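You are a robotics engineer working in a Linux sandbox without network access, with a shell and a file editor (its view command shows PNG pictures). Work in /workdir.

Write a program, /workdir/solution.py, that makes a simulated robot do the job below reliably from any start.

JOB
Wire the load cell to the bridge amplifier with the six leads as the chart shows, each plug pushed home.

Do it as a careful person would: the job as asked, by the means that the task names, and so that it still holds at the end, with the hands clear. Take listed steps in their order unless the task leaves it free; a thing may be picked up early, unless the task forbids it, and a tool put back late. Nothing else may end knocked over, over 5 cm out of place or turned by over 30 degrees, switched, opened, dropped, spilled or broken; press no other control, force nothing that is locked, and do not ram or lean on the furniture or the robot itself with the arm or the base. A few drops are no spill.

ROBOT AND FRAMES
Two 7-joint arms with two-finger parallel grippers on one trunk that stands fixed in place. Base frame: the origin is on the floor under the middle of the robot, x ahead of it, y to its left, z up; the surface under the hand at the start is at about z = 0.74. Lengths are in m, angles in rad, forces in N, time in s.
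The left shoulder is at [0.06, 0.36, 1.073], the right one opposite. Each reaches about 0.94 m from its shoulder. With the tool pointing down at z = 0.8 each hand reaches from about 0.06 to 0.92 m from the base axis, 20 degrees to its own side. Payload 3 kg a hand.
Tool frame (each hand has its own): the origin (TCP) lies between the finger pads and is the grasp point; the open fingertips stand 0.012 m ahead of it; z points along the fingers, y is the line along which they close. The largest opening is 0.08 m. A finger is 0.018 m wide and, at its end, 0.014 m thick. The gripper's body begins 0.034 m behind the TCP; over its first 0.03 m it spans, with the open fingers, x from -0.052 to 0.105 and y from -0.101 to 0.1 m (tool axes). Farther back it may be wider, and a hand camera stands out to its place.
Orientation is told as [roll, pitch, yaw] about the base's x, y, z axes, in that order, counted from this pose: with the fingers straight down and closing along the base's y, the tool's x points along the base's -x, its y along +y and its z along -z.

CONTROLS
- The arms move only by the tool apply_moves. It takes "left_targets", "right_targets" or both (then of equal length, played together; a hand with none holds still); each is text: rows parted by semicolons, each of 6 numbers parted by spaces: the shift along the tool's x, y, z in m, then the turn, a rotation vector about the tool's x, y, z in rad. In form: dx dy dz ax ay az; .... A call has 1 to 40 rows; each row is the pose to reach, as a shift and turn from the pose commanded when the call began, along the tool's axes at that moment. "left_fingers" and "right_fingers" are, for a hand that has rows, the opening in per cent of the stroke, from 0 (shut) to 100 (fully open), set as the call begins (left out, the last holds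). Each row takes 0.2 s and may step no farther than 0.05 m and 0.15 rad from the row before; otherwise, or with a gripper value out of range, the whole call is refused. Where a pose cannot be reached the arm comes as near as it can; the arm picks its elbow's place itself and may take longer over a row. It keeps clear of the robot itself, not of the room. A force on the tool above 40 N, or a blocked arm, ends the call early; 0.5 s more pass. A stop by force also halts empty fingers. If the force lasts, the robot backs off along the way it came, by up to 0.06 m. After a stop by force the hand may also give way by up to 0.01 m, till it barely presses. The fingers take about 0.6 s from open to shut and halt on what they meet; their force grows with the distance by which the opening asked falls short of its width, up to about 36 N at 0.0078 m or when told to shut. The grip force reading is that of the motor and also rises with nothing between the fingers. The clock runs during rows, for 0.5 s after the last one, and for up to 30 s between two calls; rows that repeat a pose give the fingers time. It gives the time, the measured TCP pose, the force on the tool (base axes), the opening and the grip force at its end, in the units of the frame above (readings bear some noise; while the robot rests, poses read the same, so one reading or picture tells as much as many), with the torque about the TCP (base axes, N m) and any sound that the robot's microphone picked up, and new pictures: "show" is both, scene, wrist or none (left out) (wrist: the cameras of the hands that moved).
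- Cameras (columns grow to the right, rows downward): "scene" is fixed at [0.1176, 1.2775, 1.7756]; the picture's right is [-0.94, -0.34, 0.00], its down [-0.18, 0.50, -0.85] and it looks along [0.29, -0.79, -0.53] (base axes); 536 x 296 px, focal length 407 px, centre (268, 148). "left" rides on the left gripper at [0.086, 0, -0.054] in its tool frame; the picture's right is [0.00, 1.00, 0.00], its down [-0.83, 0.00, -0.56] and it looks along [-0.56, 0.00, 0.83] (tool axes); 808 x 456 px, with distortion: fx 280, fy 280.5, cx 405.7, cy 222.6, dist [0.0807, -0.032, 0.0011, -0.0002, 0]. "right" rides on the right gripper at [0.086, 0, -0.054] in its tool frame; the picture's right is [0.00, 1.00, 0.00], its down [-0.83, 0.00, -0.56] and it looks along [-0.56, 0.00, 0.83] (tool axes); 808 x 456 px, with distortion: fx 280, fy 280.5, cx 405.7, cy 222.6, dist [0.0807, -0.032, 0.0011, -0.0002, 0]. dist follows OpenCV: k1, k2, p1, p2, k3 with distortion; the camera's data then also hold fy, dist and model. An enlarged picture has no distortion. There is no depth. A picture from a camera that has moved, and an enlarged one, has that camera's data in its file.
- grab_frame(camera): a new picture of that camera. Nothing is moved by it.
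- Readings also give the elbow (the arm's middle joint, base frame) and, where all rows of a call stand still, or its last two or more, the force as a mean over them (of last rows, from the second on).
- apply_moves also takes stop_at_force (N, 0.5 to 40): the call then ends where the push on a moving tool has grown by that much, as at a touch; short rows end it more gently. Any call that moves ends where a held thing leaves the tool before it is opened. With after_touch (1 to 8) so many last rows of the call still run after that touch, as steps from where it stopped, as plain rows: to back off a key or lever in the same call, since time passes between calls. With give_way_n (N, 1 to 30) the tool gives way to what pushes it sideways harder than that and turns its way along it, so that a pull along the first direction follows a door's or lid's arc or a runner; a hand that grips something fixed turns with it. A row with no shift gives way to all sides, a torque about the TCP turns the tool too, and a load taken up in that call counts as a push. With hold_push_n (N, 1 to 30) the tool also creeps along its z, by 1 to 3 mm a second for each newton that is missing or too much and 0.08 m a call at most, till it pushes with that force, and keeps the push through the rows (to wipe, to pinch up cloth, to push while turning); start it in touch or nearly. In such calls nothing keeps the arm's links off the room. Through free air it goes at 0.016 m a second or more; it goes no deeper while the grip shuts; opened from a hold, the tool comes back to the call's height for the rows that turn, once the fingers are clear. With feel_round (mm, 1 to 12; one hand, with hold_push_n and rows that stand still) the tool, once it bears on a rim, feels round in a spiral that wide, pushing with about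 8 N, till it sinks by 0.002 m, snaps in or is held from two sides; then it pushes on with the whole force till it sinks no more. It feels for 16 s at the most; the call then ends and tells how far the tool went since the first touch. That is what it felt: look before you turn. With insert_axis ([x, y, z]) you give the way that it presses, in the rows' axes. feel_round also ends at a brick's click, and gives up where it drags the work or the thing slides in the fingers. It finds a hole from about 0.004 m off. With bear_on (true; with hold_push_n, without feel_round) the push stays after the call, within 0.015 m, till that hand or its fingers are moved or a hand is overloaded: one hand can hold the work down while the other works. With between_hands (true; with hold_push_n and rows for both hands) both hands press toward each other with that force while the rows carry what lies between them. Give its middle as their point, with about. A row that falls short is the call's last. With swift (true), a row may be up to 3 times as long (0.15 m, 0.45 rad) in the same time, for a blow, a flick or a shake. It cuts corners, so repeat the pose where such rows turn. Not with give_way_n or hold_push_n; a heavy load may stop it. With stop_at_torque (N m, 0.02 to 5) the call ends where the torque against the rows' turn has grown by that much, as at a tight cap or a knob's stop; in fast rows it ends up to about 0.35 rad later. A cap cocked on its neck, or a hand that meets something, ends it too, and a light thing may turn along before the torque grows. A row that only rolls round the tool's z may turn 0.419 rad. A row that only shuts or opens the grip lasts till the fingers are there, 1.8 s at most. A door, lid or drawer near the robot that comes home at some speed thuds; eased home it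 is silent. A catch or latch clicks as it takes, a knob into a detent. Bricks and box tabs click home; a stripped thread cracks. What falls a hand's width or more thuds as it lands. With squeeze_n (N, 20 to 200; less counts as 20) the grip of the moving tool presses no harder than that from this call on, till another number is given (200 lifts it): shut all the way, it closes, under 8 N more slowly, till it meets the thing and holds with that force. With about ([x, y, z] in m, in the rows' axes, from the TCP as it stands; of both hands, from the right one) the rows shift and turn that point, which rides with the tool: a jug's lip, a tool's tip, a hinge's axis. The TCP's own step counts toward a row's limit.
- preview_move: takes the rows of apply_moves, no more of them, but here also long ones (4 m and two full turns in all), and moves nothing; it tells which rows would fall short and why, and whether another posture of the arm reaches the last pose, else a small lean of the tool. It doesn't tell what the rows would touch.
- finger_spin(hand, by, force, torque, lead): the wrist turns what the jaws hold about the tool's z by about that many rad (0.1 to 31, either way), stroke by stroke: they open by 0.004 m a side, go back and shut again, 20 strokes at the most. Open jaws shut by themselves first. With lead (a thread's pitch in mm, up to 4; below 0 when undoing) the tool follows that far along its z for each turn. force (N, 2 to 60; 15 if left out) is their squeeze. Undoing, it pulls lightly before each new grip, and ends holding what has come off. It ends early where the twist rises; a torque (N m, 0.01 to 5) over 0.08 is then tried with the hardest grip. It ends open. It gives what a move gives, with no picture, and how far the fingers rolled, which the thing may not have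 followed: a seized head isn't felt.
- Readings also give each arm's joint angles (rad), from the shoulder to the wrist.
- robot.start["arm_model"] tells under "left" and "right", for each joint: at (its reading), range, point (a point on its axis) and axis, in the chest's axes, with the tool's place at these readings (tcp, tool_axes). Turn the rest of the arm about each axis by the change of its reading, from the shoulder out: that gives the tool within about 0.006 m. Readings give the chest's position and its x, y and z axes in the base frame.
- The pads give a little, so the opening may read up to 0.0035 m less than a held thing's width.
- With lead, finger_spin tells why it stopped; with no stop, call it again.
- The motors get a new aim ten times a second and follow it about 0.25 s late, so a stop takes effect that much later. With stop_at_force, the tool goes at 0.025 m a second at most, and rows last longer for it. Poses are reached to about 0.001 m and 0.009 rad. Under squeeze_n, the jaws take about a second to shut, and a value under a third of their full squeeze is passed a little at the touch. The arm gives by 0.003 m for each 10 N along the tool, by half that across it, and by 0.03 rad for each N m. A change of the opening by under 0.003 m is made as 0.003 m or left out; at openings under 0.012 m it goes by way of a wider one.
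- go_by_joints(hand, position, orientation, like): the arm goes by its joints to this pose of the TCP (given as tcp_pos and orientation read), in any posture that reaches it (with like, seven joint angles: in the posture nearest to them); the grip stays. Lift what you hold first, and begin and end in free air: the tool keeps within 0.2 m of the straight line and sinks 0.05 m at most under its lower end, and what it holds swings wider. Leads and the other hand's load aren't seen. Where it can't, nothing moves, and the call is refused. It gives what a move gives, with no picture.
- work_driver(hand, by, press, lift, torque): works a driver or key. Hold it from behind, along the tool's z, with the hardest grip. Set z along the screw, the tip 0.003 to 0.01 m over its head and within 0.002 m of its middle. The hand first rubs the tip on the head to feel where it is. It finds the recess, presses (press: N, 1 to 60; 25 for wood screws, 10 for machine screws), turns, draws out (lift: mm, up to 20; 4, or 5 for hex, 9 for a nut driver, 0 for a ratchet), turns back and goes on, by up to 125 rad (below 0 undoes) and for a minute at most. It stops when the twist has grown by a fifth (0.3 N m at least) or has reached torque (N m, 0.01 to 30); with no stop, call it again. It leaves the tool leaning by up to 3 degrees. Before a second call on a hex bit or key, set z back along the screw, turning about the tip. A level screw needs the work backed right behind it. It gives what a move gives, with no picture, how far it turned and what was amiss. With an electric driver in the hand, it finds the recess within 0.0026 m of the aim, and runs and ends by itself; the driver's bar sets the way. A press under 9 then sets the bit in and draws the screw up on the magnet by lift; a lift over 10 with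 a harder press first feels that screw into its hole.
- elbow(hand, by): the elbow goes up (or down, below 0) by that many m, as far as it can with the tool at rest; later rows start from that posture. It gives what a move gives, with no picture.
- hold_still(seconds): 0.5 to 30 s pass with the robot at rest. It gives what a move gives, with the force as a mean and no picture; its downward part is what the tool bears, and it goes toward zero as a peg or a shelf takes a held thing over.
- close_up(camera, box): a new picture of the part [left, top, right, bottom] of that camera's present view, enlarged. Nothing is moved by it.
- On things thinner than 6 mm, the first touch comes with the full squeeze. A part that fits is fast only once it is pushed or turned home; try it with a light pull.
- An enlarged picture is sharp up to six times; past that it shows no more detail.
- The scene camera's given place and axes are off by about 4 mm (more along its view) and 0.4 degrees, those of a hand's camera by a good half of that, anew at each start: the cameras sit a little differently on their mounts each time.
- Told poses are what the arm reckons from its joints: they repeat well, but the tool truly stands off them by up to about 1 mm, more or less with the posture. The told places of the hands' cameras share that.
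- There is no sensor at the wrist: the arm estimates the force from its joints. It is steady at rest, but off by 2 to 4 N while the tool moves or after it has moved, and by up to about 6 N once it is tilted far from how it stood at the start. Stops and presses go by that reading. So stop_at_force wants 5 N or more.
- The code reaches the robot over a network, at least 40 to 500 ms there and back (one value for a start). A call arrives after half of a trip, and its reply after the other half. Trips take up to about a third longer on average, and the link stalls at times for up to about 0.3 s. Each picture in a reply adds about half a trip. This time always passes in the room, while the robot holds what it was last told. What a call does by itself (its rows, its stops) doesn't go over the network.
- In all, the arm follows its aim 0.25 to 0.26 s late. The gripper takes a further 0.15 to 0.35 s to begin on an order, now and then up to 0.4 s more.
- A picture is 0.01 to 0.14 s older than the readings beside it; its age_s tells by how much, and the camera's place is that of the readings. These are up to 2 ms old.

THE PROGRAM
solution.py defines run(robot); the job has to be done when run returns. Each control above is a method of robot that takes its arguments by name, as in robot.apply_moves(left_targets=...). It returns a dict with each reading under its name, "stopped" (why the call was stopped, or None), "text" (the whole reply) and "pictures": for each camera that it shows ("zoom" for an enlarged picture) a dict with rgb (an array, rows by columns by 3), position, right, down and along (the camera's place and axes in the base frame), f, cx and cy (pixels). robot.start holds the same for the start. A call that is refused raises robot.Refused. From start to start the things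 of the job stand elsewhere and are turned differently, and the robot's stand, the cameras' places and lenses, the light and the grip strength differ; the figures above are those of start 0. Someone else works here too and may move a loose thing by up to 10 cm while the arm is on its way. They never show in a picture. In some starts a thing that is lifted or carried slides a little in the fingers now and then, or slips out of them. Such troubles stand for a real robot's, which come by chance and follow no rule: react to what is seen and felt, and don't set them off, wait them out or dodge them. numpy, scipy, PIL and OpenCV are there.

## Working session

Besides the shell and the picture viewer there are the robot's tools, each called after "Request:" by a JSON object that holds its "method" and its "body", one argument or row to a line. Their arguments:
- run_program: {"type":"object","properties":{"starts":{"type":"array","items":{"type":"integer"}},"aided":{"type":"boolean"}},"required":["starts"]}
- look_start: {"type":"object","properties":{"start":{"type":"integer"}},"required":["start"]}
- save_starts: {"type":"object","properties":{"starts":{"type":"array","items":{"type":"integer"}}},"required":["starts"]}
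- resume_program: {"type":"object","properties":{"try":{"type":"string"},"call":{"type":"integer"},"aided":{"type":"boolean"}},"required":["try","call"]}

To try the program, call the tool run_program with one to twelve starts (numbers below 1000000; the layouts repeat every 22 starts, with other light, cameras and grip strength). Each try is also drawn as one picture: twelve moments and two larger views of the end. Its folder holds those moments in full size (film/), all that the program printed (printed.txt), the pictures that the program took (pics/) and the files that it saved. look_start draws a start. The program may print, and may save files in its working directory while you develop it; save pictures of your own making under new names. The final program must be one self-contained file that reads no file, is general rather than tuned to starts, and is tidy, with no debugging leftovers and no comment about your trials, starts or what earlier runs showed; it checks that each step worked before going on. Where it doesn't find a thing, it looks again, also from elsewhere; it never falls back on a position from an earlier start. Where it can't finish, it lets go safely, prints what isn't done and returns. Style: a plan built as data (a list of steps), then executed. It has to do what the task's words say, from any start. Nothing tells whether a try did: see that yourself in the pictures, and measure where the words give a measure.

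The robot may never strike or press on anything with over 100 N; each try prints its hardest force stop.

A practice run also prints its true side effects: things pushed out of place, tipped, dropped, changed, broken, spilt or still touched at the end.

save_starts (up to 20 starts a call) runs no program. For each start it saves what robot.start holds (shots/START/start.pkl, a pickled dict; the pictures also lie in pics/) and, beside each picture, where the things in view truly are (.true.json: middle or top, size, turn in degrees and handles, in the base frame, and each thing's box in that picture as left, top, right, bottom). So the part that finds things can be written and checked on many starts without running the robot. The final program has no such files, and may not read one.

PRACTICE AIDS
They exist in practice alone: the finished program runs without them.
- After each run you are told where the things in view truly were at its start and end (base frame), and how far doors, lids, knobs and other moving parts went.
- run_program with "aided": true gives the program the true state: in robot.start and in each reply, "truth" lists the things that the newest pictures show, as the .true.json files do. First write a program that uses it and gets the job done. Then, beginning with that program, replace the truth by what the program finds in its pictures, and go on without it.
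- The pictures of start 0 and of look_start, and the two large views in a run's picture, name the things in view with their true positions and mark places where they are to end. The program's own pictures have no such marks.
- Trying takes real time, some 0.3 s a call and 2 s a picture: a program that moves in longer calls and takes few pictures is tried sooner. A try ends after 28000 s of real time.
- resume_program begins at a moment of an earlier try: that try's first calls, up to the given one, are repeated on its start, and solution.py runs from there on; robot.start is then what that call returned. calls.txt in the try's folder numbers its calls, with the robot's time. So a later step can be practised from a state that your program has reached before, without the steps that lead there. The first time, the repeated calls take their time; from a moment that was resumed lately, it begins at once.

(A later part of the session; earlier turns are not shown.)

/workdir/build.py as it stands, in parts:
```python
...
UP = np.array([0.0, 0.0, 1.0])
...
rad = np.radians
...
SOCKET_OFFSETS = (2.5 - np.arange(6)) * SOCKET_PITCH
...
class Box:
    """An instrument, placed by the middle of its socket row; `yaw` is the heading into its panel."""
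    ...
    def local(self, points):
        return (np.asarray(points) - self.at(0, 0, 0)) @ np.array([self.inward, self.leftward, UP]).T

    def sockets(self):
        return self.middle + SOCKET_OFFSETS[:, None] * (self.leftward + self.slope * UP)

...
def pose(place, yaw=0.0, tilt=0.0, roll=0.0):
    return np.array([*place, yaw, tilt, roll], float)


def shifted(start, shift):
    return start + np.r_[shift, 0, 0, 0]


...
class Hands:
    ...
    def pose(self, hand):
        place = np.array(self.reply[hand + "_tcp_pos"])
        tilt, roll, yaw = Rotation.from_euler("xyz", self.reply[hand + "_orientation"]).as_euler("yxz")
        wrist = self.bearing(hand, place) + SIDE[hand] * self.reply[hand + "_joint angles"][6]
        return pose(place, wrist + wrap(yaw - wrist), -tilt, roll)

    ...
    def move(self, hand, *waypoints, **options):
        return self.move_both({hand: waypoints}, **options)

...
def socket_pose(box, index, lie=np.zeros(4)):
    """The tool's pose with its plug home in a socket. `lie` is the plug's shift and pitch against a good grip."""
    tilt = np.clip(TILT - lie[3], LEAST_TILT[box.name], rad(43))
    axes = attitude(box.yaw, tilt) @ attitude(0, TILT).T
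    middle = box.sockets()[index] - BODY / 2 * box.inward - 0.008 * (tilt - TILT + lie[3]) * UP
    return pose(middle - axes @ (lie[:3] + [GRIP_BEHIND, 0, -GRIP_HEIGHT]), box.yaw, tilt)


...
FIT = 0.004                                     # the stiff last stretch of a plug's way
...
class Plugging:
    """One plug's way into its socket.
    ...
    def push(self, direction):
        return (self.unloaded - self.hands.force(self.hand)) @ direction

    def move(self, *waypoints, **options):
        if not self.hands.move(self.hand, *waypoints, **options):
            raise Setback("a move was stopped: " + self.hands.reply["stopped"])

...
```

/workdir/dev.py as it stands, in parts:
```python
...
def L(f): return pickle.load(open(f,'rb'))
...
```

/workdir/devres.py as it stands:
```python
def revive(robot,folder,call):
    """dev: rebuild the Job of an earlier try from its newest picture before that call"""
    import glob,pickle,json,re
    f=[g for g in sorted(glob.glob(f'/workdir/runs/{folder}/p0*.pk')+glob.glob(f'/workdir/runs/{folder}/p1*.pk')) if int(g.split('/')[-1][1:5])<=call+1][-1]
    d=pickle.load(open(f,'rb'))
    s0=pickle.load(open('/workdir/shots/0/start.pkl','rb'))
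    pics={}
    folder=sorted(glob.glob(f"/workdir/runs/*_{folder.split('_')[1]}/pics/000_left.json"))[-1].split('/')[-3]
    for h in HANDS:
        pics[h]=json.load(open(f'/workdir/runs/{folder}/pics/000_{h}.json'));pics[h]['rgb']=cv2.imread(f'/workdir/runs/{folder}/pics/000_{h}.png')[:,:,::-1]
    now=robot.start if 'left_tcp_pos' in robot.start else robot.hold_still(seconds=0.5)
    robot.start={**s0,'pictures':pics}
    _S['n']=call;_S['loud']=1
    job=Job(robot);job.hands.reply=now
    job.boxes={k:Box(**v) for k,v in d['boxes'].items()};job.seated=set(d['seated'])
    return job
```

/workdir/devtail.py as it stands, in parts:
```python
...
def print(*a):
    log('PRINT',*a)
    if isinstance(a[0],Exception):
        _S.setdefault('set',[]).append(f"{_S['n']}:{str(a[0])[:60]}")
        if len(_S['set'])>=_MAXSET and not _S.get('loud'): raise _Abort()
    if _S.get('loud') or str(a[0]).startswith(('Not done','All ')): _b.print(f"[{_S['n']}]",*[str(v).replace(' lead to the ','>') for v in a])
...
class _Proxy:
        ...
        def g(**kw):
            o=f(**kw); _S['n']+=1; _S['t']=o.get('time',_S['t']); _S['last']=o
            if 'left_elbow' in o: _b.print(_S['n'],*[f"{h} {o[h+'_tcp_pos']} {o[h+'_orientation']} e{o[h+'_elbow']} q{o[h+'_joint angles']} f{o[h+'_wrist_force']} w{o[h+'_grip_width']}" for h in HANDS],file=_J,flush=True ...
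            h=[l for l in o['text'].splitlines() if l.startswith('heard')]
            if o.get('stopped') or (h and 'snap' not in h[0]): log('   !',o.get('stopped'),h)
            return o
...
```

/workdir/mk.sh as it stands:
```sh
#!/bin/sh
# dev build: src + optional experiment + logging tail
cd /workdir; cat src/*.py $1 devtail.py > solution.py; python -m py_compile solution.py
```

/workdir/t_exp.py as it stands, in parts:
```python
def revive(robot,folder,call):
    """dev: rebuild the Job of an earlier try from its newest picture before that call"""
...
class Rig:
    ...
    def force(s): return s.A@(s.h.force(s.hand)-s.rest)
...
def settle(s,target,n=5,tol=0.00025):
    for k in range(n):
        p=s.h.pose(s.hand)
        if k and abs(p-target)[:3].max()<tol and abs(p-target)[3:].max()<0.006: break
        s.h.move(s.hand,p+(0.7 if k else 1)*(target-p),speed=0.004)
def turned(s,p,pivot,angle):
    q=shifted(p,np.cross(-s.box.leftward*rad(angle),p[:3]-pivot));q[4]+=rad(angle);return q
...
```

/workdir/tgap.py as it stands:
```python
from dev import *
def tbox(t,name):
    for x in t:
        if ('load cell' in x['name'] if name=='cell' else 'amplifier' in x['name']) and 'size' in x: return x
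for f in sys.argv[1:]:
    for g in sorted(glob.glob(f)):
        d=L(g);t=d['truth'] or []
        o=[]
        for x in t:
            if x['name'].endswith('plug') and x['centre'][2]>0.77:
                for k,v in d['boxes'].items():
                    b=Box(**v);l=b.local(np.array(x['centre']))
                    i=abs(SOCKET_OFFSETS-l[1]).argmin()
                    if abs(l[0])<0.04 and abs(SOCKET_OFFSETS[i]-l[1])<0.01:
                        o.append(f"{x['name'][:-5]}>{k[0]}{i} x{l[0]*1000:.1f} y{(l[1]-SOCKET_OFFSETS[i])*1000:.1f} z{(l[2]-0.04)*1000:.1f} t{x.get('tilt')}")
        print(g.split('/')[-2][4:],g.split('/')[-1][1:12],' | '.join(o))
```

```bash
cd /workdir
cat > bt.py <<'E'
from dev import *
import re,ast
def rows(run):
    R={}
    for l in open(f'/workdir/runs/{run}/joints.txt'):
        n=int(l.split()[0]);le,ri=l.split(' right ');r={}
        for h,t in (('left',le.split(' left ')[1]),('right',ri)):
            v=[np.array(ast.literal_eval(x)) for x in re.findall(r'\[.*?\]',t)]
            tilt,roll,yaw=Rotation.from_euler('xyz',v[1]).as_euler('yxz')
            r[h]=dict(pose=pose(v[0],yaw,-tilt,roll),q=v[3],f=v[4],w=float(t.split(' w')[-1]))
        R[n]=r
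    return R
def boxes_at(run,n):
    f=[g for g in sorted(glob.glob(f'/workdir/runs/{run}/p*.pk')) if int(g.split('/')[-1][1:5])>n][:1] or sorted(glob.glob(f'/workdir/runs/{run}/p*.pk'))[-1:]
    return {k:Box(**v) for k,v in L(f[0])['boxes'].items()}
if __name__=='__main__':
    run,hand,a,b=sys.argv[1],{'l':'left','r':'right'}[sys.argv[2]],int(sys.argv[3]),int(sys.argv[4])
    R=rows(run);B=boxes_at(sys.argv[5] if len(sys.argv)>5 else run,a)
    p=R[[n for n in R if n<=b][-1]][hand]['pose']
    box=min(B.values(),key=lambda x:np.linalg.norm(x.middle-p[:3]));i=np.linalg.norm(box.sockets()-p[:3],axis=1).argmin();A=np.array([box.inward,box.leftward,UP]);H=socket_pose(box,i)
    for n in range(a,b+1):
        if n in R:
            r=R[n][hand];d=r['pose']-H
            print(n,(A@d[:3]*1000).round(1),np.degrees(d[3:]).round(1),'F',(A@r['f']).round(1),r['w'])
E
python bt.py 041_start2 r 30 64; python bt.py 041_start5 l 108 135
```

```text
30 [-23.7  -0.2  -0.2] [-0.1  0.2  0. ] F [-0.7  0.8 -3. ] 0.0107
31 [-21.7  -0.3  -0.7] [-0.1  0.1  0. ] F [-1.  -0.4 -3.5] 0.0107
32 [-20.4  -0.1  -0.6] [-0.1 -0.4  0.2] F [-1.5 -0.5 -3. ] 0.0107
33 [-13.8   0.   -0.2] [-0.1  0.1  0. ] F [-2.2  0.7 -1.2] 0.0107
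34 [-12.1  -0.1  -0.5] [ 0.3  0.1 -0.1] F [-2.9  0.1 -1.2] 0.0107
35 [-10.9   0.2  -0.8] [ 0.2 -0.  -0.1] F [-6.3 -1.6 -0.4] 0.0107
36 [-9.6  0.5 -0.7] [ 0.2 -0.1 -0.2] F [-10.3  -2.4  -0.2] 0.0107
37 [-7.5  0.6 -0.8] [ 0.  -0.  -0.2] F [-7.3 -2.3 -1.4] 0.0107
38 [-6.5  0.6 -0.6] [ 0.2 -0.2 -0.2] F [-9.9 -3.3 -3. ] 0.0107
39 [-6.2  0.6 -0.5] [ 0.  -0.2 -0.3] F [-12.5  -4.1  -2.2] 0.0107
40 [-5.8  0.4 -0.5] [ 0.1 -0.2 -0.3] F [-14.6  -4.3  -2.3] 0.0107
41 [-5.3  0.6 -1.4] [ 0.1 -0.3 -0.3] F [-18.7  -5.8  -0.1] 0.0107
42 [-5.   0.6 -1.5] [ 0.  -0.5 -0.4] F [-21.   -6.2  -1.6] 0.0107
43 [-4.9  0.6 -1.5] [ 0.  -0.6 -0.4] F [-23.8  -6.7  -1.7] 0.0107
44 [-4.2  0.6 -1.2] [-0.  -0.9 -0.4] F [-26.1  -8.4  -1.9] 0.0108
45 [-4.3  0.2 -1.3] [ 0.2 -0.3 -0.2] F [-5.3  0.1 -6.4] 0.0107
46 [-4.3  0.2 -1.3] [ 0.2 -0.3 -0.2] F [-2.2  1.  -2.6] 0.0167
47 [-3.4  0.3  1.5] [-0.3  0.3  0.1] F [-2.8 -0.4 -2.4] 0.0167
48 [-3.7  0.2 -0.9] [0.2 0.4 0.1] F [-2.4  0.2 -2. ] 0.0167
49 [-4.1 -0.2 -0.7] [-0.2 -0.1 -0.2] F [-2.   0.7 -1.1] 0.0167
50 [-3.9 -0.2 -0.7] [-0.2 -0.1 -0.2] F [-1.6  0.1 -0.9] 0.0107
51 [-3.9  0.1 -0.6] [-0.4 -0.2 -0.2] F [-8.2 -2.2  0.8] 0.0107
52 [-3.8  0.2 -0.6] [-0.3 -0.2 -0.2] F [-10.7  -2.5   1.1] 0.0107
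53 [-3.6  0.5 -0.7] [-0.4 -0.4 -0.3] F [-14.9  -4.3   1.3] 0.0107
54 [-3.6  0.6 -0.7] [-0.5 -0.5 -0.4] F [-18.   -5.5   1.9] 0.0107
55 [-3.6  0.6 -0.6] [-0.4 -0.6 -0.4] F [-19.3  -4.7   0.5] 0.0107
56 [-3.4  0.7 -0.6] [-0.4 -0.9 -0.4] F [-25.8  -7.5   1.6] 0.0107
57 [-2.4  0.9 -0.9] [-0.3 -1.  -0.4] F [-25.9  -8.5   2.2] 0.0108
58 [-1.2  0.8 -0.9] [-0.3 -1.  -0.4] F [-28.1 -10.3   1.6] 0.0109
59 [ 0.4  0.8 -1. ] [-0.3 -0.9 -0.4] F [-25.8  -9.2   1.3] 0.0109
60 [ 0.4  0.8 -1. ] [-0.4 -1.  -0.5] F [-28.6  -8.6   1.5] 0.0109
61 [ 1.4  0.8 -1. ] [-0.4 -1.  -0.6] F [-29.3 -11.    1.7] 0.0109
62 [ 3.1  0.7 -1.3] [-0.4 -1.  -0.6] F [-27.3 -10.   -0.7] 0.0109
63 [ 4.   0.6 -1.2] [-0.4 -1.1 -0.5] F [-30.5 -11.3  -0.2] 0.011
64 [ 4.8  0.7 -1.3] [-0.4 -1.1 -0.5] F [-30.5 -11.5   0.1] 0.0109
108 [-22.1  -0.5  -0.4] [-0.1 -1.5 -0.2] F [-2.2  0.9  0.8] 0.01
109 [-22.1  -0.7  -0.3] [-0.1 -1.5 -0.2] F [-2.2  0.8  0.7] 0.01
110 [-14.8  -0.1   0.1] [ 0.  -1.6  0.4] F [-2.7 -1.2 -1.2] 0.01
111 [-13.1  -0.5   0.3] [-0.1 -1.7  0.4] F [-5.5 -1.9  0. ] 0.01
112 [-12.   -0.6   0.2] [ 0.  -1.8  0.4] F [-8.7 -0.8  1. ] 0.01
113 [-10.3  -0.2   0.2] [ 0.  -1.8  0.4] F [-6.7 -1.8  0.3] 0.01
114 [-9.2 -0.5  0.1] [-0.  -1.8  0.3] F [-8.5 -1.5  1.1] 0.01
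115 [-8.3 -0.4 -0.5] [ 0.  -1.8  0.4] F [-11.7  -1.1   2. ] 0.01
116 [-7.9 -0.6 -0.9] [ 0.1 -2.   0.4] F [-14.4   0.4   1.9] 0.01
117 [-7.8 -0.6 -0.8] [ 0.1 -2.2  0.4] F [-18.    0.8   1.6] 0.01
118 [-7.1 -0.5 -0.6] [ 0.1 -2.3  0.5] F [-18.3   0.4   0.8] 0.01
119 [-6.8 -0.5 -0.5] [ 0.1 -2.5  0.5] F [-22.4   1.    0.8] 0.01
120 [-6.8 -0.5 -0.5] [ 0.2 -2.6  0.5] F [-26.5   1.2   1.8] 0.01
121 [-6.9 -0.3 -0.1] [ 0.  -1.9  0.4] F [-5.  -1.6 -3.2] 0.01
122 [-5.9 -0.2  1. ] [ 0.  -1.9  0.4] F [-2.  -0.7  0.1] 0.017
123 [-4.3  0.2 -1.1] [-0.   0.2 -0.1] F [-2.1 -0.2  1.1] 0.017
124 [-4.3  0.1 -0.7] [-0.   0.3 -0.2] F [-2.1 -0.3  1.2] 0.017
125 [-4.3 -0.5 -1.2] [ 0.4 -0.2  0.1] F [-2.2 -0.6  0.1] 0.017
126 [-4.2 -0.7 -1.1] [ 0.4 -0.2  0.1] F [-2.5 -1.4  0. ] 0.0104
127 [-4.1 -0.7 -1. ] [ 0.4 -0.3  0.1] F [-8.9 -0.8  1.4] 0.0104
128 [-4.1 -0.7 -1. ] [ 0.4 -0.3  0.1] F [-12.1  -0.4   2. ] 0.0104
129 [-4.1 -0.9 -1.1] [ 0.6 -0.5  0.2] F [-16.3   1.3   2.6] 0.0104
130 [-3.8 -0.9 -1.4] [ 0.5 -0.7  0.2] F [-21.4   1.8   3.7] 0.0104
131 [-3.8 -0.6 -1.3] [ 0.4 -0.8  0.2] F [-24.1   1.9   3.2] 0.0104
132 [-3.7 -0.6 -1.3] [ 0.4 -1.   0.2] F [-27.2   2.    4. ] 0.0104
133 [-3.5 -0.6 -1.3] [ 0.4 -1.2  0.3] F [-30.9   3.7   5.5] 0.0104
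134 [-2.7 -0.7 -1.5] [ 0.4 -1.3  0.3] F [-32.3   2.8   6.1] 0.0104
135 [-2.8 -0.6 -1.5] [ 0.4 -0.7  0.1] F [-5.5 -1.9  0.8] 0.0104
```

```bash
cd /workdir && grep -n "blue" runs/041_start20/log.txt | cut -c1-150; sed -n '/blue \[/,/did not go home/p' runs/041_start20/log.txt | cut -c1-60 | tail -9; python bt.py 041_start9 r 139 160 | awk 'NR%2==1'; python bt.py 041_start20 l 455 482
```

```text
57:[391 704s] blue [<blue 0.545,-0.260 107d s0.69>, <blue 0.590,-0.249 104d s0.65>]
59:[396 717s] landing <blue 0.500,-0.120 75d s0.06>
66:[445 816s] blue [<blue 0.498,-0.130 124d s0.71>]
73:[532 943s] trouble the blue plug did not go home
74:[532 943s] PRINT the blue plug did not go home
[441 810s] untwist right [ 0.5208 -0.47    1.1007  0.     -0
[445 816s] blue [<blue 0.498,-0.130 124d s0.71>]
[445 816s] direct cell <left 0.503,-0.138 -236d/25 cost 0.69
[456 848s] lie [ 3.  -0.2  0.1 -0.1] 0.732
[475 870s]   push 11.7:-0 8.7:0 8.0:2 6.5:5 4.6:6 3.2:7 3.0:
[493 892s]   push 4.0:0 3.9:7 3.9:10 3.9:15 3.8:19 3.7:22 3.
[511 915s]   push 4.0:1 4.0:6 4.0:9 3.9:15 3.9:18 3.8:21 3.1
[529 938s]   push 4.0:2 3.9:10 3.9:12 3.9:16 3.9:19 3.0:24 2
[532 943s] trouble the blue plug did not go home
139 [-22.4   0.2  -1.5] [-0.1  4.1 -0.2] F [2.3 0.4 1.1] 0.0105
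141 [-19.5  -0.2  -1.6] [-0.1  4.7  0.1] F [2.4 0.8 0.5] 0.0105
143 [-10.7   0.5  -0.8] [-0.1  4.1 -0.2] F [1.4 0.6 1.7] 0.0105
145 [-9.1  0.5 -1.8] [ 0.   3.9 -0.2] F [-3.3  0.2  1.9] 0.0102
147 [-7.4  0.2 -2.2] [-0.   3.6 -0.3] F [-6.4 -1.1  0.1] 0.0102
149 [-6.4  0.8 -2.3] [-0.   3.6 -0.3] F [-10.6  -2.2   1.7] 0.0102
151 [-5.7  0.7 -2. ] [-0.3  3.2 -0.5] F [-18.9  -4.3   2.2] 0.0102
153 [-5.3  0.8 -1.8] [-0.2  3.  -0.5] F [-22.6  -6.1   1.8] 0.0102
155 [-5.3  0.5 -1.8] [ 0.   3.5 -0.1] F [2.4 0.1 0.9] 0.0173
157 [-3.   0.4  0.2] [ 0.   0.1 -0.1] F [ 2.9 -0.3  1.3] 0.0173
159 [-4.1  0.4 -0.6] [0.2 0.2 0. ] F [2.6 2.4 1.3] 0.0102
458 [-24.1  -0.6  -0.7] [ 0.5  0.1 -0.1] F [ 1.1 -0.8  0.8] 0.0104
459 [-20.6   0.9   0.5] [-0.   0.1  0. ] F [ 1.3 -0.3 -0.6] 0.0104
460 [-20.6   0.7  -0.8] [-0.   0.1  0. ] F [ 0.9 -0.1 -0.2] 0.0104
461 [-14.5   0.7  -0.2] [-0.   0.1  0. ] F [ 1.1 -0.6  0.5] 0.0104
462 [-11.5   0.6   0.1] [-0.   0.1  0. ] F [0.7 0.1 0.7] 0.0104
463 [-10.8   0.3  -0.2] [-0.   0.1  0. ] F [-1.1  0.1  0.6] 0.0104
464 [-9.3  0.2 -0.1] [-0.1 -0.   0. ] F [-4.3 -0.   0.2] 0.0104
465 [-7.4  0.1  0.2] [-0.1 -0.  -0.1] F [-5.4  0.5  0.3] 0.0104
466 [-6.   0.3 -0. ] [-0.1 -0.1 -0.1] F [-6.   1.   0.5] 0.0104
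467 [-5.8  0.3 -0.2] [-0.1 -0.  -0.1] F [-8.   1.1  1.7] 0.0104
468 [-5.1  0.2 -0.6] [-0.1 -0.1 -0.1] F [-10.    1.5   1.2] 0.0104
469 [-4.8  0.1 -0.8] [-0.  -0.3  0. ] F [-12.9   2.    1.5] 0.0104
470 [-4.7  0.3 -1.1] [ 0.1 -0.4  0. ] F [-16.    2.7   1.7] 0.0104
471 [-4.6  0.3 -1.1] [-0.  -0.6  0. ] F [-19.4   1.9   2.3] 0.0104
472 [-3.8  0.3 -1. ] [-0.  -0.7  0. ] F [-20.5   2.3   0.4] 0.0104
473 [-1.2  0.9 -0.7] [ 0.1 -0.6  0.1] F [-19.6   2.4   1.9] 0.0101
474 [-0.4  0.6 -0.6] [ 0.1 -0.7  0.1] F [-20.    3.4   2.3] 0.0101
475 [ 1.4  1.  -0.2] [ 0.  -0.7  0.1] F [-18.7   3.    2.6] 0.0101
476 [ 1.3  1.1 -0.2] [-0.  -0.3  0. ] F [-2.3  0.1 -1.9] 0.0101
477 [ 1.4  1.1 -0. ] [-0.2 -0.4 -0.1] F [0.8 0.1 1.1] 0.0171
478 [-3.8 -0.5  0.4] [0.4 0.7 0.2] F [ 0.5 -0.1  0.5] 0.0171
479 [-3.8 -0.1 -0.3] [ 0.5 -0.  -0.1] F [ 0.7 -0.5  1.3] 0.0171
480 [-3.6  1.2 -1.2] [-0.  -0.  -0.1] F [ 0.4 -1.   0.7] 0.0171
481 [-3.8  0.7 -1.3] [-0.1 -0.  -0.1] F [ 0.4 -0.1  1. ] 0.0106
482 [-3.7  0.5 -1.4] [-0.1 -0.1 -0.1] F [-5.7  1.4  2.3] 0.0106
```

```bash
cd /workdir && cat > t_case.py <<'E'
def which(robot,cases):
    """dev: pick the case whose recorded pose matches the resumed state"""
    import re,ast
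    now=robot.start if 'left_tcp_pos' in robot.start else robot.hold_still(seconds=0.5)
    robot.start=now
    best=None
    for c in cases:
        l=[l for l in open(f'/workdir/runs/{c[0]}/joints.txt') if int(l.split()[0])<=c[1]][-1]
        v=[np.array(ast.literal_eval(x)) for x in re.findall(r'\[.*?\]',l)]
        e=np.linalg.norm(v[0]-now['left_tcp_pos'])+np.linalg.norm(v[5]-now['right_tcp_pos'])+abs(float(l.split(' w')[-1])-now['right_grip_width'])
        if best is None or e<best[0]: best=(e,c)
    return best[1]
def truth_of(job,hand,box,index):
    o=job.hands.robot.grab_frame(camera=hand)
    t=[x for x in o.get('truth') or [] if x['name'].endswith('plug')]
    if not t: return ''
    x=min(t,key=lambda x:np.linalg.norm(np.array(x['centre'])-box.sockets()[index]))
    l=box.local(np.array(x['centre']))
    return f"T x{l[0]*1000:.1f} y{(l[1]-SOCKET_OFFSETS[index])*1000:.1f} z{(l[2]-0.04)*1000:.1f} t{x.get('tilt')}"
E
cat > t_feed.py <<'E'
CASES=[('041_start2',33,'right','cell',2,[2.8,-0.1,0.6,0]),('041_start5',110,'left','cell',2,[4,0.5,0.3,1.6]),('041_start5',122,'left','cell',2,None),
('041_start9',155,'right','cell',2,None),('041_start20',461,'left','cell',1,[3,-0.2,0.1,-0.1])]
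def feed2(p,end,limit,bias=0):
    A=np.array([p.box.inward,p.box.leftward,UP]);T=[]
    for _ in range(28):
        miss=A@(end-p.pose)[:3];push=A@(p.unloaded-p.hands.force(p.hand))
        T.append(f"{miss[0]*1000:.1f},{-miss[1]*1000:.1f},{-miss[2]*1000:.1f}:{push[0]:.0f},{push[1]:.0f},{push[2]:.0f}")
        if p.snapped or miss[0]<-FIT or push[0]>limit: break
        dx=0.002 if push[0]<6 else 0.001
        p.move(shifted(p.pose,np.array([dx,-0.00025*push[1]*(push[0]>5),0.6*(miss[2]+bias)+0.25*dx*(push[0]>6)])@A))
    print(*T,p.snapped)
def run(robot):
    folder,call,hand,name,index,lie=which(robot,CASES)
    job=revive(robot,folder,call);box=job.boxes[name]
    p=Plugging(job.hands,hand,box,index)
    if lie is not None:
        home=socket_pose(box,index,np.r_[np.array(lie[:3])/1000,rad(lie[3])])
        feed2(p,home,26,0.0005)
    else:
        print(truth_of(job,hand,box,index))
        home=socket_pose(box,index)
        p.settle(shifted(home,-FIT*box.inward-0.001*UP)+[0,0,0,0,rad(2.5),0],3);p.move(opening=0)
        p.unloaded=job.hands.force(hand)
        p.settle(p.turned(p.socket+0.005*box.inward,-rad(2.5)),2)
        print(truth_of(job,hand,box,index))
        feed2(p,shifted(p.pose,FIT*box.inward),26,0.0003)
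    print(truth_of(job,hand,box,index))
E
cat devres.py t_case.py t_feed.py > t_exp.py && ./mk.sh t_exp.py
```

```text
(no output)
```

Request:
{"method": "resume_program", "body": {
  "try": "041_start2",
  "call": 33,
  "aided": true
}}

```text
start 2: the program ran to its end; ended at 78 s after 17 calls; force stops 0; side effects: lc green lead a is still touched; picture: runs/042_start2/film.png
truly, at the start (base frame, m): red lead middle [0.674, 0.193, 0.742]; red plug middle [0.64, 0.331, 0.746], turned 26.0 degrees; red plug middle [0.686, 0.335, 0.746], turned -179.0 degrees; blue lead middle [0.546, -0.29, 0.742]; blue plug middle [0.544, -0.149, 0.746], turned 10.0 degrees; blue plug middle [0.589, -0.155, 0.746], turned 168.0 degrees; green lead middle [0.663, -0.084, 0.742]; green plug middle [0.62, 0.051, 0.746], turned -176.0 degrees; green plug middle [0.666, 0.058, 0.746], turned -177.0 degrees; white lead middle [0.651, -0.378, 0.742]; white plug middle [0.619, -0.24, 0.746], turned 180.0 degrees; white plug middle [0.665, -0.237, 0.746], turned 178.0 degrees; yellow lead middle [0.505, 0.222, 0.742]; yellow plug middle [0.437, 0.347, 0.746], turned -173.0 degrees; yellow plug middle [0.481, 0.362, 0.746], turned 25.0 degrees; black lead middle [0.481, -0.077, 0.742]
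truly, at the end (base frame, m): red lead middle [0.674, 0.193, 0.742]; red plug middle [0.64, 0.331, 0.746], turned 26.0 degrees; red plug middle [0.686, 0.335, 0.746], turned 179.0 degrees; blue lead middle [0.546, -0.29, 0.742]; blue plug middle [0.544, -0.149, 0.746], turned 10.0 degrees; blue plug middle [0.589, -0.155, 0.746], turned 168.0 degrees; green lead middle [0.555, 0.16, 0.748]; green plug middle [0.713, 0.168, 0.78], turned -80.0 degrees; green plug middle [0.606, 0.008, 0.746], turned -134.0 degrees; white lead middle [0.651, -0.378, 0.742]; white plug middle [0.619, -0.24, 0.746], turned 180.0 degrees; white plug middle [0.665, -0.237, 0.746], turned 178.0 degrees; yellow lead middle [0.5, 0.221, 0.742]; yellow plug middle [0.437, 0.346, 0.746], turned 17.0 degrees; yellow plug middle [0.481, 0.362, 0.746], turned 31.0 degrees; black lead middle [0.481, -0.077, 0.742]
[49] 11.1,-0.3,0.3:0,0,0 9.6,-0.2,0.1:1,1,-0 8.2,-0.0,0.3:4,2,-1 5.9,-0.1,0.4:5,2,-1 4.2,-0.0,0.3:7,3,-0 4.2,-0.0,0.4:7,2,1 4.1,-0.0,0.5:9,2,1 3.7,-0.1,0.5:10,2,1 2.8,-0.2,0.4:12,1,1 2.8,-0.3,0.5:13,1,2 2.5,-0.3,0.6:15,1,1 2.3,-0.3,0.6:15,1,1 1.9,-0.4,0.6:17,1,1 0.3,-0.3,0.7:16,0,2 -0.7,-0.4,0.7:16,1,1 -0.7,-0.5,0.8:15,-1,2 -2.5,-0.5,0.8:16,0,2 True
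[50] T x-11.4 y-0.1 z0.0 t91
0 seated 1 0 None
```

Request:
{"method": "resume_program", "body": {
  "try": "041_start5",
  "call": 110,
  "aided": true
}}

```text
start 5: the program ran to its end; ended at 260 s after 14 calls; force stops 0; side effects: lc green lead a is still touched; picture: runs/043_start5/film.png
truly, at the start (base frame, m): red lead middle [0.825, 0.226, 0.775]; red plug middle [0.797, 0.349, 0.746], turned 7.0 degrees; red plug middle [0.844, 0.355, 0.746], turned -175.0 degrees; blue lead middle [0.697, -0.447, 0.744]; blue plug middle [0.601, -0.34, 0.746], turned 15.0 degrees; blue plug middle [0.64, -0.318, 0.746], turned 22.0 degrees; green lead middle [0.773, -0.098, 0.742]; green plug middle [0.696, 0.021, 0.746], turned -159.0 degrees; green plug middle [0.738, 0.039, 0.746], turned -161.0 degrees; white lead middle [0.67, -0.39, 0.743]; white plug middle [0.675, -0.245, 0.746], turned 161.0 degrees; white plug middle [0.721, -0.262, 0.746], turned 7.0 degrees; yellow lead middle [0.647, 0.161, 0.742]; yellow plug middle [0.578, 0.285, 0.746], turned -172.0 degrees; yellow plug middle [0.621, 0.3, 0.746], turned 26.0 degrees; black lead middle [0.623, -0.139, 0.742]
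truly, at the end (base frame, m): red lead middle [0.585, 0.375, 0.744]; red plug middle [0.444, 0.54, 0.743], turned -110.0 degrees; red plug middle [0.807, 0.344, 0.746], turned 82.0 degrees; blue lead middle [0.697, -0.447, 0.744]; green lead middle [0.643, 0.185, 0.749]; green plug middle [0.786, 0.078, 0.78], turned -56.0 degrees; green plug middle [0.57, 0.099, 0.746], turned 22.0 degrees; white lead middle [0.67, -0.39, 0.743]; white plug middle [0.721, -0.262, 0.746], turned 7.0 degrees; yellow lead middle [0.649, 0.166, 0.742]; yellow plug middle [0.577, 0.288, 0.746], turned -160.0 degrees; yellow plug middle [0.59, 0.291, 0.746], turned -151.0 degrees; black lead middle [0.618, -0.136, 0.742]; black plug middle [0.569, -0.009, 0.746], turned 14.0 degrees; black plug middle [0.58, 0.0, 0.746], turned 26.0 degrees; load cell stand middle [0.847, 0.058, 0.8], turned -91.0 degrees
[123] 10.9,0.9,0.2:0,0,0 9.3,0.8,0.3:2,-0,-1 8.1,0.6,0.5:6,-1,-1 7.4,0.4,0.4:7,-1,-1 6.1,0.6,0.7:4,-0,0 4.7,0.5,0.6:5,-1,-2 3.8,0.5,0.4:10,-1,-2 3.3,0.5,0.4:12,-1,-2 3.3,0.6,0.3:13,-1,-3 2.8,0.6,0.3:14,-1,-1 2.3,0.6,0.4:17,-1,-2 2.2,0.8,0.4:18,0,-1 -0.4,0.7,1.0:13,0,-1 -1.9,0.6,1.1:13,0,-2 True
[124] T x-10.5 y-0.0 z0.0 t90
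0 seated 1 0 None
```

Request:
{"method": "resume_program", "body": {
  "try": "041_start9",
  "call": 155,
  "aided": true
}}

```text
start 9: the program ran to its end; ended at 241 s after 19 calls; force stops 0; side effects: lc green lead a is still touched; picture: runs/044_start9/film.png
truly, at the start (base frame, m): red lead middle [0.685, 0.271, 0.742]; red plug middle [0.725, 0.408, 0.746], turned -5.0 degrees; red plug middle [0.766, 0.387, 0.746], turned 151.0 degrees; blue lead middle [0.449, -0.44, 0.742]; blue plug middle [0.511, -0.312, 0.746], turned -16.0 degrees; blue plug middle [0.549, -0.338, 0.746], turned 142.0 degrees; green lead middle [0.699, -0.146, 0.742]; green plug middle [0.639, -0.018, 0.746], turned -167.0 degrees; green plug middle [0.683, -0.005, 0.746], turned -167.0 degrees; white lead middle [0.643, -0.403, 0.742]; white plug middle [0.622, -0.263, 0.746], turned 175.0 degrees; white plug middle [0.668, -0.263, 0.746], turned 174.0 degrees; yellow lead middle [0.554, 0.25, 0.742]; yellow plug middle [0.585, 0.389, 0.746], turned 146.0 degrees; yellow plug middle [0.628, 0.372, 0.746], turned -16.0 degrees; black lead middle [0.536, -0.205, 0.742]
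truly, at the end (base frame, m): red lead middle [0.685, 0.271, 0.742]; red plug middle [0.725, 0.408, 0.746], turned -5.0 degrees; red plug middle [0.766, 0.387, 0.746], turned 151.0 degrees; blue lead middle [0.449, -0.44, 0.742]; blue plug middle [0.511, -0.312, 0.746], turned -16.0 degrees; blue plug middle [0.549, -0.338, 0.746], turned 142.0 degrees; green lead middle [0.615, -0.082, 0.765]; green plug middle [0.741, 0.083, 0.78], turned -89.0 degrees; green plug middle [0.701, -0.247, 0.78], turned -62.0 degrees; white lead middle [0.643, -0.403, 0.742]; white plug middle [0.622, -0.263, 0.746], turned 175.0 degrees; white plug middle [0.668, -0.263, 0.746], turned 174.0 degrees; yellow lead middle [0.558, 0.249, 0.742]; yellow plug middle [0.585, 0.389, 0.746], turned -11.0 degrees; yellow plug middle [0.628, 0.372, 0.746], turned -18.0 degrees; black lead middle [0.536, -0.205, 0.742]
[156] T x-17.4 y0.4 z-2.0 t95
[163] T x-17.4 y0.4 z-1.0 t92
[173] 4.0,0.0,-0.0:0,-0,0 4.0,0.0,0.1:5,1,-0 3.7,0.2,-0.3:11,2,-1 3.2,0.4,-0.5:13,2,-0 2.9,0.3,-0.5:14,-0,1 2.0,0.1,-0.5:17,1,2 1.8,0.1,-0.4:18,1,2 1.4,0.6,-0.3:19,1,3 1.3,0.6,-0.3:20,1,3 -0.3,0.4,1.5:19,-1,4 -1.7,0.4,1.7:19,-0,2 True
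[174] T x-12.4 y0.4 z0.0 t89
1 seated 1 0 None
```

```bash
cd /workdir
for s in 6 10 13 16 20 21; do echo == $s; awk '/direct/{d=$4" "$5} /\] (green|white|blue|black|red|yellow) \[/{c=$3} / push | lie |felt|  set|lever|PRINT/{ if (d ~ /amp/) {if ($0~/ lie /) printf "%s %s ", c, d; if ($0~/ push /){n=split($0,a," "); o=$1; for(i=n-8;i<n;i++) o=o" "a[i]; print o} else print $0}}' runs/041_start$s/log.txt | sed 's/ [0-9]*s\]/]/; s/  */ /g; s/d\//\//g' | cut -c1-190; done
```

```text
== 6
green amplifier <right [28] lie [-0.5 -0.2 0.3 -0.5] 0.7291
[40 6.1:6 3.7:5 2.5:9 1.6:12 NO [-12.2 -0.8 1.2]
[44] felt 0.0001 7.8
[50] set [-0.0002 -0.0002 0.0001] 22.1163 0.0107
[62] lever 19.4/-43.9:17,16 19.9/-43.7:18,17 20.8/-44.1:16,16 21.5/-44.2:15,17 22.3/-44.5:16,17 23.0/-44.2:20,19 SNAP
white amplifier <right [130] lie [ 1. -0.8 2.4 -8.6] 0.608
[141 7.8:10 6.4:10 5.0:11 NO [-11.1 -2.3 0. ]
[145] felt 0.0004 4.9
[151] set [-0.0009 -0.0001 0.0006] 22.804 0.0107
[166] PRINT a move was stopped: stopped in row 1 (right hand): the force on the tool passed its limit at 40 N (the readings are from after the stop); the commanded pose is now the measured o
[179 3.1:0 3.1:4 3.1:10 3.0:13 NO [-13.1 -1.4 1.4]
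[183] felt 0.0002 5.3
[189] set [ 0.0007 -0.0004 0.0001] 22.1735 0.0109
[202] lever 20.1/-43.7:17,15 20.8/-44.1:15,16 21.3/-44.1:18,20 22.1/-44.4:16,20 22.6/-44.6:18,19 23.4/-44.9:17,17 SNAP
[249] PRINT the blue lead did not come up freely
[271] PRINT the blue lead is not where it was seen
blue amplifier <right [330] lie [-1.5 0.1 0.3 -6.1] 0.7929
[342 3.7:5 3.0:8 2.4:10 2.1:13 NO [-12.5 -0.4 1.5]
[346] felt 0.0004 5.4
[352] set [-0.0007 -0.0002 0.0001] 22.2881 0.011
[364] PRINT a move was stopped: stopped in row 1 (right hand): the force on the tool passed its limit at 40 N (the readings are from after the stop); the commanded pose is now the measured o
== 10
green amplifier <right [75] lie [ 1. -0.5 -0.3 -0.9] 0.7203
[87 3.7:8 2.2:10 1.4:10 0.2:10 SNAP [-9.7 -1.8 0.7]
white amplifier <right [122] lie [ 2. 0.1 -0.5 -1. ] 0.7159
[134 3.1:6 2.6:8 2.0:10 0.4:11 NO [-11.3 1.4 -1.1]
[138] felt 0.0 5.0
[144] set [-0.0005 -0.0002 0.0001] 22.6319 0.0108
[155] lever 20.8/-45.1:17,17 21.3/-45.0:18,18 21.7/-44.8:16,15 SNAP
blue amplifier <right [210] lie [ 0. 0.1 -1. -0.2] 0.7912
[221 4.5:7 3.9:9 3.5:11 NO [-11.2 -1.1 -3. ]
[225] felt 0.0003 3.9
[231] set [ 0.0001 -0.0002 0.0009] 22.6892 0.0107
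[242] lever 20.9/-44.1:12,16 21.6/-44.3:16,16 22.2/-44.4:17,15 22.9/-44.5:18,18 23.8/-44.5:15,16 SNAP
== 13
green amplifier <right [103] lie [ 0.5 0. -0.7 -0.4] 0.7077
[115 5.3:7 4.7:9 4.2:10 3.2:13 NO [-12.5 -0.9 -1.3]
[119] felt -0.0002 6.8
[125] set [-0.0001 -0.0005 0.0008] 22.5175 0.0105
[137] lever 21.5/-44.6:17,19 21.9/-44.5:16,21 22.4/-44.5:15,17 22.9/-44.9:18,19 23.7/-44.7:16,17 SNAP
white amplifier <right [195] lie [-2.5 0.3 -0.1 -7.6] 0.6417
[215 -0.4:8 -1.9:9 -2.8:10 -4.1:9 NO [-9.3 -1.4 -1.2]
[219] felt -0.0035 0.7
[225] set [-0. 0.0003 0.0012] 22.1162 0.0
[242] lever 19.6/-46.5:2,9 21.0/-46.6:3,10 22.0/-47.1:7,13 22.9/-47.1:10,13 24.2/-47.5:14,16 24.8/-47.8:16,14 25.6/-47.8:15,16 NO
[246] felt -0.0042 0.1
[252] set [ 0.0003 -0.0001 0.0009] 22.5173 0.0
[270] lever 20.6/-46.5:2,10 21.4/-46.7:6,12 22.6/-46.8:9,12 23.6/-47.2:12,14 24.4/-47.4:14,15 25.2/-47.5:15,15 26.1/-47.8:15,16 26.8/-47.6:17,17 NO
[274] felt -0.0043 1.0
[276] set [-0.0001 0.0002 0.001 ] 22.5747 0.0
[293] lever 20.3/-46.1:2,10 21.4/-46.3:6,12 22.6/-46.7:11,14 23.6/-47.1:9,14 24.7/-46.9:14,15 25.5/-47.4:16,16 26.3/-47.8:16,18 NO
[296] PRINT the white plug did not go home
[304] PRINT no hand can get at the white lead
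[312] PRINT no hand can get at the white lead
[320] PRINT no hand can get at the white lead
== 16
green amplifier <right [93] lie [ -1.2 -0.6 -0.9 -10.2] 0.6078
[99] push 14.5:10 14.5:14 NO [-13.5 -1.5 -0.6]
green amplifier <right [105] lie [1.5 0.7 0.9 3.5] 0.6866
[118 2.3:9 1.6:10 0.7:9 SNAP [-9.4 -1.1 -5. ]
white amplifier <right [175] lie [ 1. 0.3 -1.2 2.2] 0.7877
[187 4.8:5 4.2:8 3.5:10 2.9:13 NO [-13. 0.7 2.3]
[191] felt -0.0001 9.0
[197] set [-0.0002 -0.0003 0.0002] 22.1735 0.0109
[210] lever 19.9/-44.4:15,19 20.1/-44.3:11,13 21.0/-44.3:19,19 21.4/-44.2:16,16 22.5/-44.4:17,18 23.1/-44.6:14,19 23.8/-44.5:18,19 SNAP
blue amplifier <right [229] lie [ 1.5 -0.2 0.6 -0.7] 0.7923
[240 8.2:6 5.5:4 5.0:7 4.1:11 NO [-10.8 -0.7 0.9]
[244] felt 0.0002 8.2
[250] set [-0.0003 -0.0008 0.0005] 22.4027 0.0109
[263] lever 20.3/-44.4:20,19 20.5/-44.4:14,16 21.3/-44.7:14,16 22.0/-45.0:19,16 23.0/-45.1:16,16 23.7/-45.4:14,16 24.5/-45.2:19,17 SNAP
black amplifier <left [362] lie [ 1.8 0.2 0.7 -0. ] 0.7163
[375 4.5:7 4.0:7 3.5:9 2.9:13 NO [-12.9 4.6 -0.1]
[379] felt 0.0003 5.3
[385] set [0.0001 0.0002 0.0002] 22.2309 0.0106
[404] lever 20.0/-43.6:16,15 20.3/-43.7:20,20 20.9/-44.2:19,17 21.8/-45.0:13,16 22.5/-45.5:16,18 23.0/-46.0:20,18 23.4/-46.4:21,18 23.9/-46.7:20,18 24.4/-47.2:5,3 25.1/-47.7:9,6 25.7/-48.3:1
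[408] felt 0.0004 7.3
[414] set [ 0.0007 -0.0003 -0.0001] 22.0016 0.0106
[433] lever 19.8/-44.1:17,16 20.1/-44.4:13,14 20.6/-44.7:17,16 21.1/-45.1:16,16 21.9/-45.9:20,17 22.3/-46.2:20,18 22.8/-46.6:27,22 23.3/-46.9:4,1 24.0/-47.5:8,4 24.5/-48.0:12,8 25.0/-48.4:19
[439] PRINT a move was stopped: stopped in row 5 (left hand): the force on the tool passed its limit at 40 N (the readings are from after the stop); the commanded pose is now the measured on
[452 3.5:0 3.5:7 3.5:10 3.4:12 NO [-12.2 -3. 0.2]
[456] felt -0.0001 6.2
[462] set [-0.0001 0.0002 -0. ] 22.1735 0.0109
[475] lever 20.4/-45.1:21,17 20.7/-44.7:18,20 21.2/-44.8:18,18 22.0/-45.3:19,16 22.5/-45.5:16,18 23.2/-45.8:18,18 SNAP
red amplifier <left [504] lie [ 1.5 0.2 -0.5 -0.3] 0.8171
[516 4.9:7 4.6:10 3.8:13 NO [-12.7 3.2 2. ]
[520] felt 0.0002 5.6
[526] set [-0.0003 0.0003 0.0003] 22.4027 0.0112
[537] PRINT a move was stopped: stopped in row 1 (left hand): the force on the tool passed its limit at 40 N (the readings are from after the stop); the commanded pose is now the measured on
[549 3.8:0 3.7:6 3.6:10 2.7:11 NO [-11.1 -2.6 -1.3]
[553] felt -0.0004 4.3
[559] set [-0.0005 0.0001 0.0007] 22.5173 0.0109
[574] lever 20.5/-46.3:14,16 20.6/-46.0:16,17 21.2/-45.9:16,20 21.6/-45.6:16,19 22.3/-45.8:16,17 23.3/-46.1:14,18 23.9/-46.0:16,19 24.5/-46.0:13,13 SNAP
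yellow amplifier <left [657] lie [1.8 0.2 0.9 2.1] 0.7659
[671 1.8:10 0.5:10 -0.6:10 -2.6:11 SNAP [-11.1 3.2 0.9]
[685] PRINT All twelve plugs are home.
== 20
green amplifier <right [120] lie [ 0.5 -0.1 -0.9 -0.6] 0.7427
[132 4.4:8 3.9:9 2.5:10 1.1:11 NO [-11. -0.7 -1.1]
[136] felt 0.0002 6.0
[142] set [0.0003 0.0002 0.0004] 22.4031 0.0106
[150] lever 20.7/-44.4:19,18 SNAP
white amplifier <right [218] lie [ 1.2 -0.1 -0.1 -0.5] 0.7016
[230 4.6:6 3.6:7 3.2:8 2.5:11 NO [-10.5 4.9 0.1]
[234] felt -0.0001 4.3
[240] set [-0.0003 -0.0011 0.0013] 22.5172 0.0106
[258] lever 20.9/-45.1:15,20 21.3/-45.2:14,16 22.1/-45.6:16,15 22.5/-45.7:20,16 22.7/-45.6:19,21 23.1/-45.5:18,19 23.4/-45.6:16,18 24.0/-46.1:19,18 24.5/-46.5:18,19 25.4/-47.1:19,18 26.3/-47
[262] felt -0.0005 3.8
[268] set [-0.0002 -0.0004 0.0003] 22.1163 0.0104
[288] lever 20.1/-44.5:13,16 20.5/-44.6:19,20 21.0/-45.0:19,20 21.4/-45.1:22,19 21.7/-45.4:18,18 22.0/-45.7:17,18 22.5/-46.1:20,20 23.0/-46.6:20,19 23.9/-47.5:18,19 24.3/-47.8:18,19 25.3/-48
[292] felt -0.0005 3.5
[298] set [-0.0004 -0.001 0.0016] 22.6892 0.0104
[318] lever 20.9/-45.1:18,18 21.2/-45.2:23,21 21.7/-45.7:16,19 22.1/-45.9:17,16 22.5/-46.1:22,22 22.9/-46.3:16,19 23.4/-46.7:18,20 23.8/-47.1:17,19 24.4/-47.5:20,21 25.3/-48.5:20,21 25.6/-48
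[321] PRINT the white plug did not go home
[332 push 3.6:0 3.5:5 3.5:11 NO [-10.8 0.8 1.2]
[336] felt 0.0005 4.7
[342] set [-0.0003 -0.0001 0.0012] 22.5745 0.0106
[355] PRINT a move was stopped: stopped in row 1 (right hand): the force on the tool passed its limit at 40 N (the readings are from after the stop); the commanded pose is now the measured o
[365 push 4.2:0 4.2:6 4.1:11 NO [-10.8 0.7 1.1]
[369] felt 0.0007 4.0
[375] set [-0.0009 -0. 0.0004] 22.6891 0.0109
[385] lever 20.9/-44.5:18,20 21.3/-44.1:19,15 SNAP
blue amplifier <right [404] lie [ 1.2 -0.1 -0.8 3.5] 0.8219
[415 7.2:5 5.7:7 5.3:9 4.5:13 NO [-13.1 1.6 2.4]
[419] felt 0.0006 7.8
[425] set [-0.0003 -0.0007 0. ] 22.2881 0.0109
[436] lever 20.2/-43.9:16,18 20.6/-43.6:16,16 21.5/-43.9:17,18 22.3/-43.5:13,17 22.9/-43.1:15,15 SNAP
black amplifier <right [610] lie [ 3.5 0.2 0.6 -0.7] 0.7608
[624 2.4:10 0.8:9 -0.5:9 -1.9:10 SNAP [-10.1 1.3 1.8]
red amplifier <left [673] lie [ 1. 0.6 -0.8 -0.9] 0.7806
[684 5.6:4 4.5:9 4.0:10 3.2:13 NO [-12.3 7.2 1.3]
[688] felt 0.0004 6.5
[694] set [ 0.0002 -0.0004 0.0012] 22.6891 0.0106
[701] PRINT a move was stopped: stopped in row 3 (left hand): the force on the tool passed its limit at 50 N (the readings are from after the stop); the commanded pose is now the measured on
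== 21
green amplifier <right [89] lie [-0.8 -0. -0.3 -0.7] 0.7285
[101 4.8:6 3.4:8 2.9:10 2.0:13 NO [-12.7 0.3 -0.4]
[105] felt 0.0003 5.0
[111] set [-0.0004 -0.0007 0.0007] 22.2881 0.0108
[124] PRINT a move was stopped: stopped in row 1 (right hand): the force on the tool passed its limit at 40 N (the readings are from after the stop); the commanded pose is now the measured o
[137 4.3:0 4.3:6 4.2:9 4.2:12 NO [-12.3 -0.1 1.3]
[141] felt 0.0002 6.0
[147] set [ 0.0008 -0.0003 0. ] 22.0016 0.0108
[160] lever 20.1/-44.2:16,20 20.4/-44.2:17,19 20.9/-44.0:17,18 21.5/-43.8:20,23 21.8/-43.8:15,22 22.5/-44.4:16,17 SNAP
white amplifier <right [227] lie [ 0. 0.4 0.3 -14.8] 0.4985
[235 11.0:1 9.7:3 9.7:8 8.9:11 NO [-10.9 0.6 -0.7]
white amplifier <right [241] lie [-1.5 -0.7 -0.3 0.4] 0.6775
[257 -1.4:9 -2.3:10 -4.1:9 NO [-9. -3.3 -4. ]
[261] felt -0.0013 2.1
[267] set [-0.0004 0.0014 0.0015] 22.5173 0.0105
[285] lever 20.3/-44.9:15,15 20.7/-45.0:17,14 21.5/-45.3:20,21 22.0/-45.7:14,14 22.4/-46.1:19,17 22.7/-46.3:17,17 23.1/-46.6:19,18 23.7/-47.1:19,18 24.3/-47.7:20,21 24.9/-48.1:19,19 25.9/-48
[289] felt -0.0018 2.3
[295] set [0.0003 0.001 0.0007] 22.5173 0.0108
[306] lever 20.8/-45.1:18,17 21.1/-45.4:15,19 21.3/-45.6:15,15 21.8/-45.4:19,17 22.5/-45.6:17,15 SNAP
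blue amplifier <right [379] lie [ 1.2 -0. -0.9 -0.5] 0.8143
[392 3.2:6 2.0:7 0.8:6 -0.5:6 SNAP [-5.7 2. 0.2]
black amplifier <right [455] lie [ 0.5 -0.5 -2.8 -12.8] 0.6456
[462 push 13.2:5 13.2:9 13.1:12 NO [-11.9 1. -0.1]
black amplifier <right [468] lie [ 1.2 0.2 -0.6 -0. ] 0.7354
[480 4.9:6 3.9:9 2.3:8 0.7:8 SNAP [-7.6 1.1 -1.1]
red amplifier <left [499] lie [ 1.2 0.5 -1.2 -0.8] 0.8177
[510 6.3:5 4.7:8 3.9:9 3.6:11 NO [-10.7 3.2 2.9]
[514] felt 0.0002 7.4
[520] set [-0. 0.0004 0.0009] 22.2881 0.0108
[528] lever 20.3/-42.6:15,16 20.6/-42.6:4,12 21.5/-42.7:14,14 22.3/-42.6:24,17 SNAP
yellow amplifier <right [632] lie [ -0.8 -0.4 -1.6 -12.9] 0.5716
[638] push 13.5:6 13.5:11 NO [-11. 0.2 0.6]
yellow amplifier <right [644] lie [ 0.8 -0.7 -0.2 -0.3] 0.6606
[656 5.3:5 4.8:7 4.4:10 3.5:13 NO [-12.9 1. -2.5]
[660] felt 0.0003 7.9
[666] set [-0.0004 -0.0002 -0. ] 22.2881 0.0108
[679] lever 20.2/-44.9:15,20 20.4/-45.0:13,16 20.9/-45.1:17,18 21.6/-45.1:22,19 22.4/-45.1:13,12 23.0/-45.3:21,19 23.8/-45.4:10,11 SNAP
[694] PRINT All twelve plugs are home.
```

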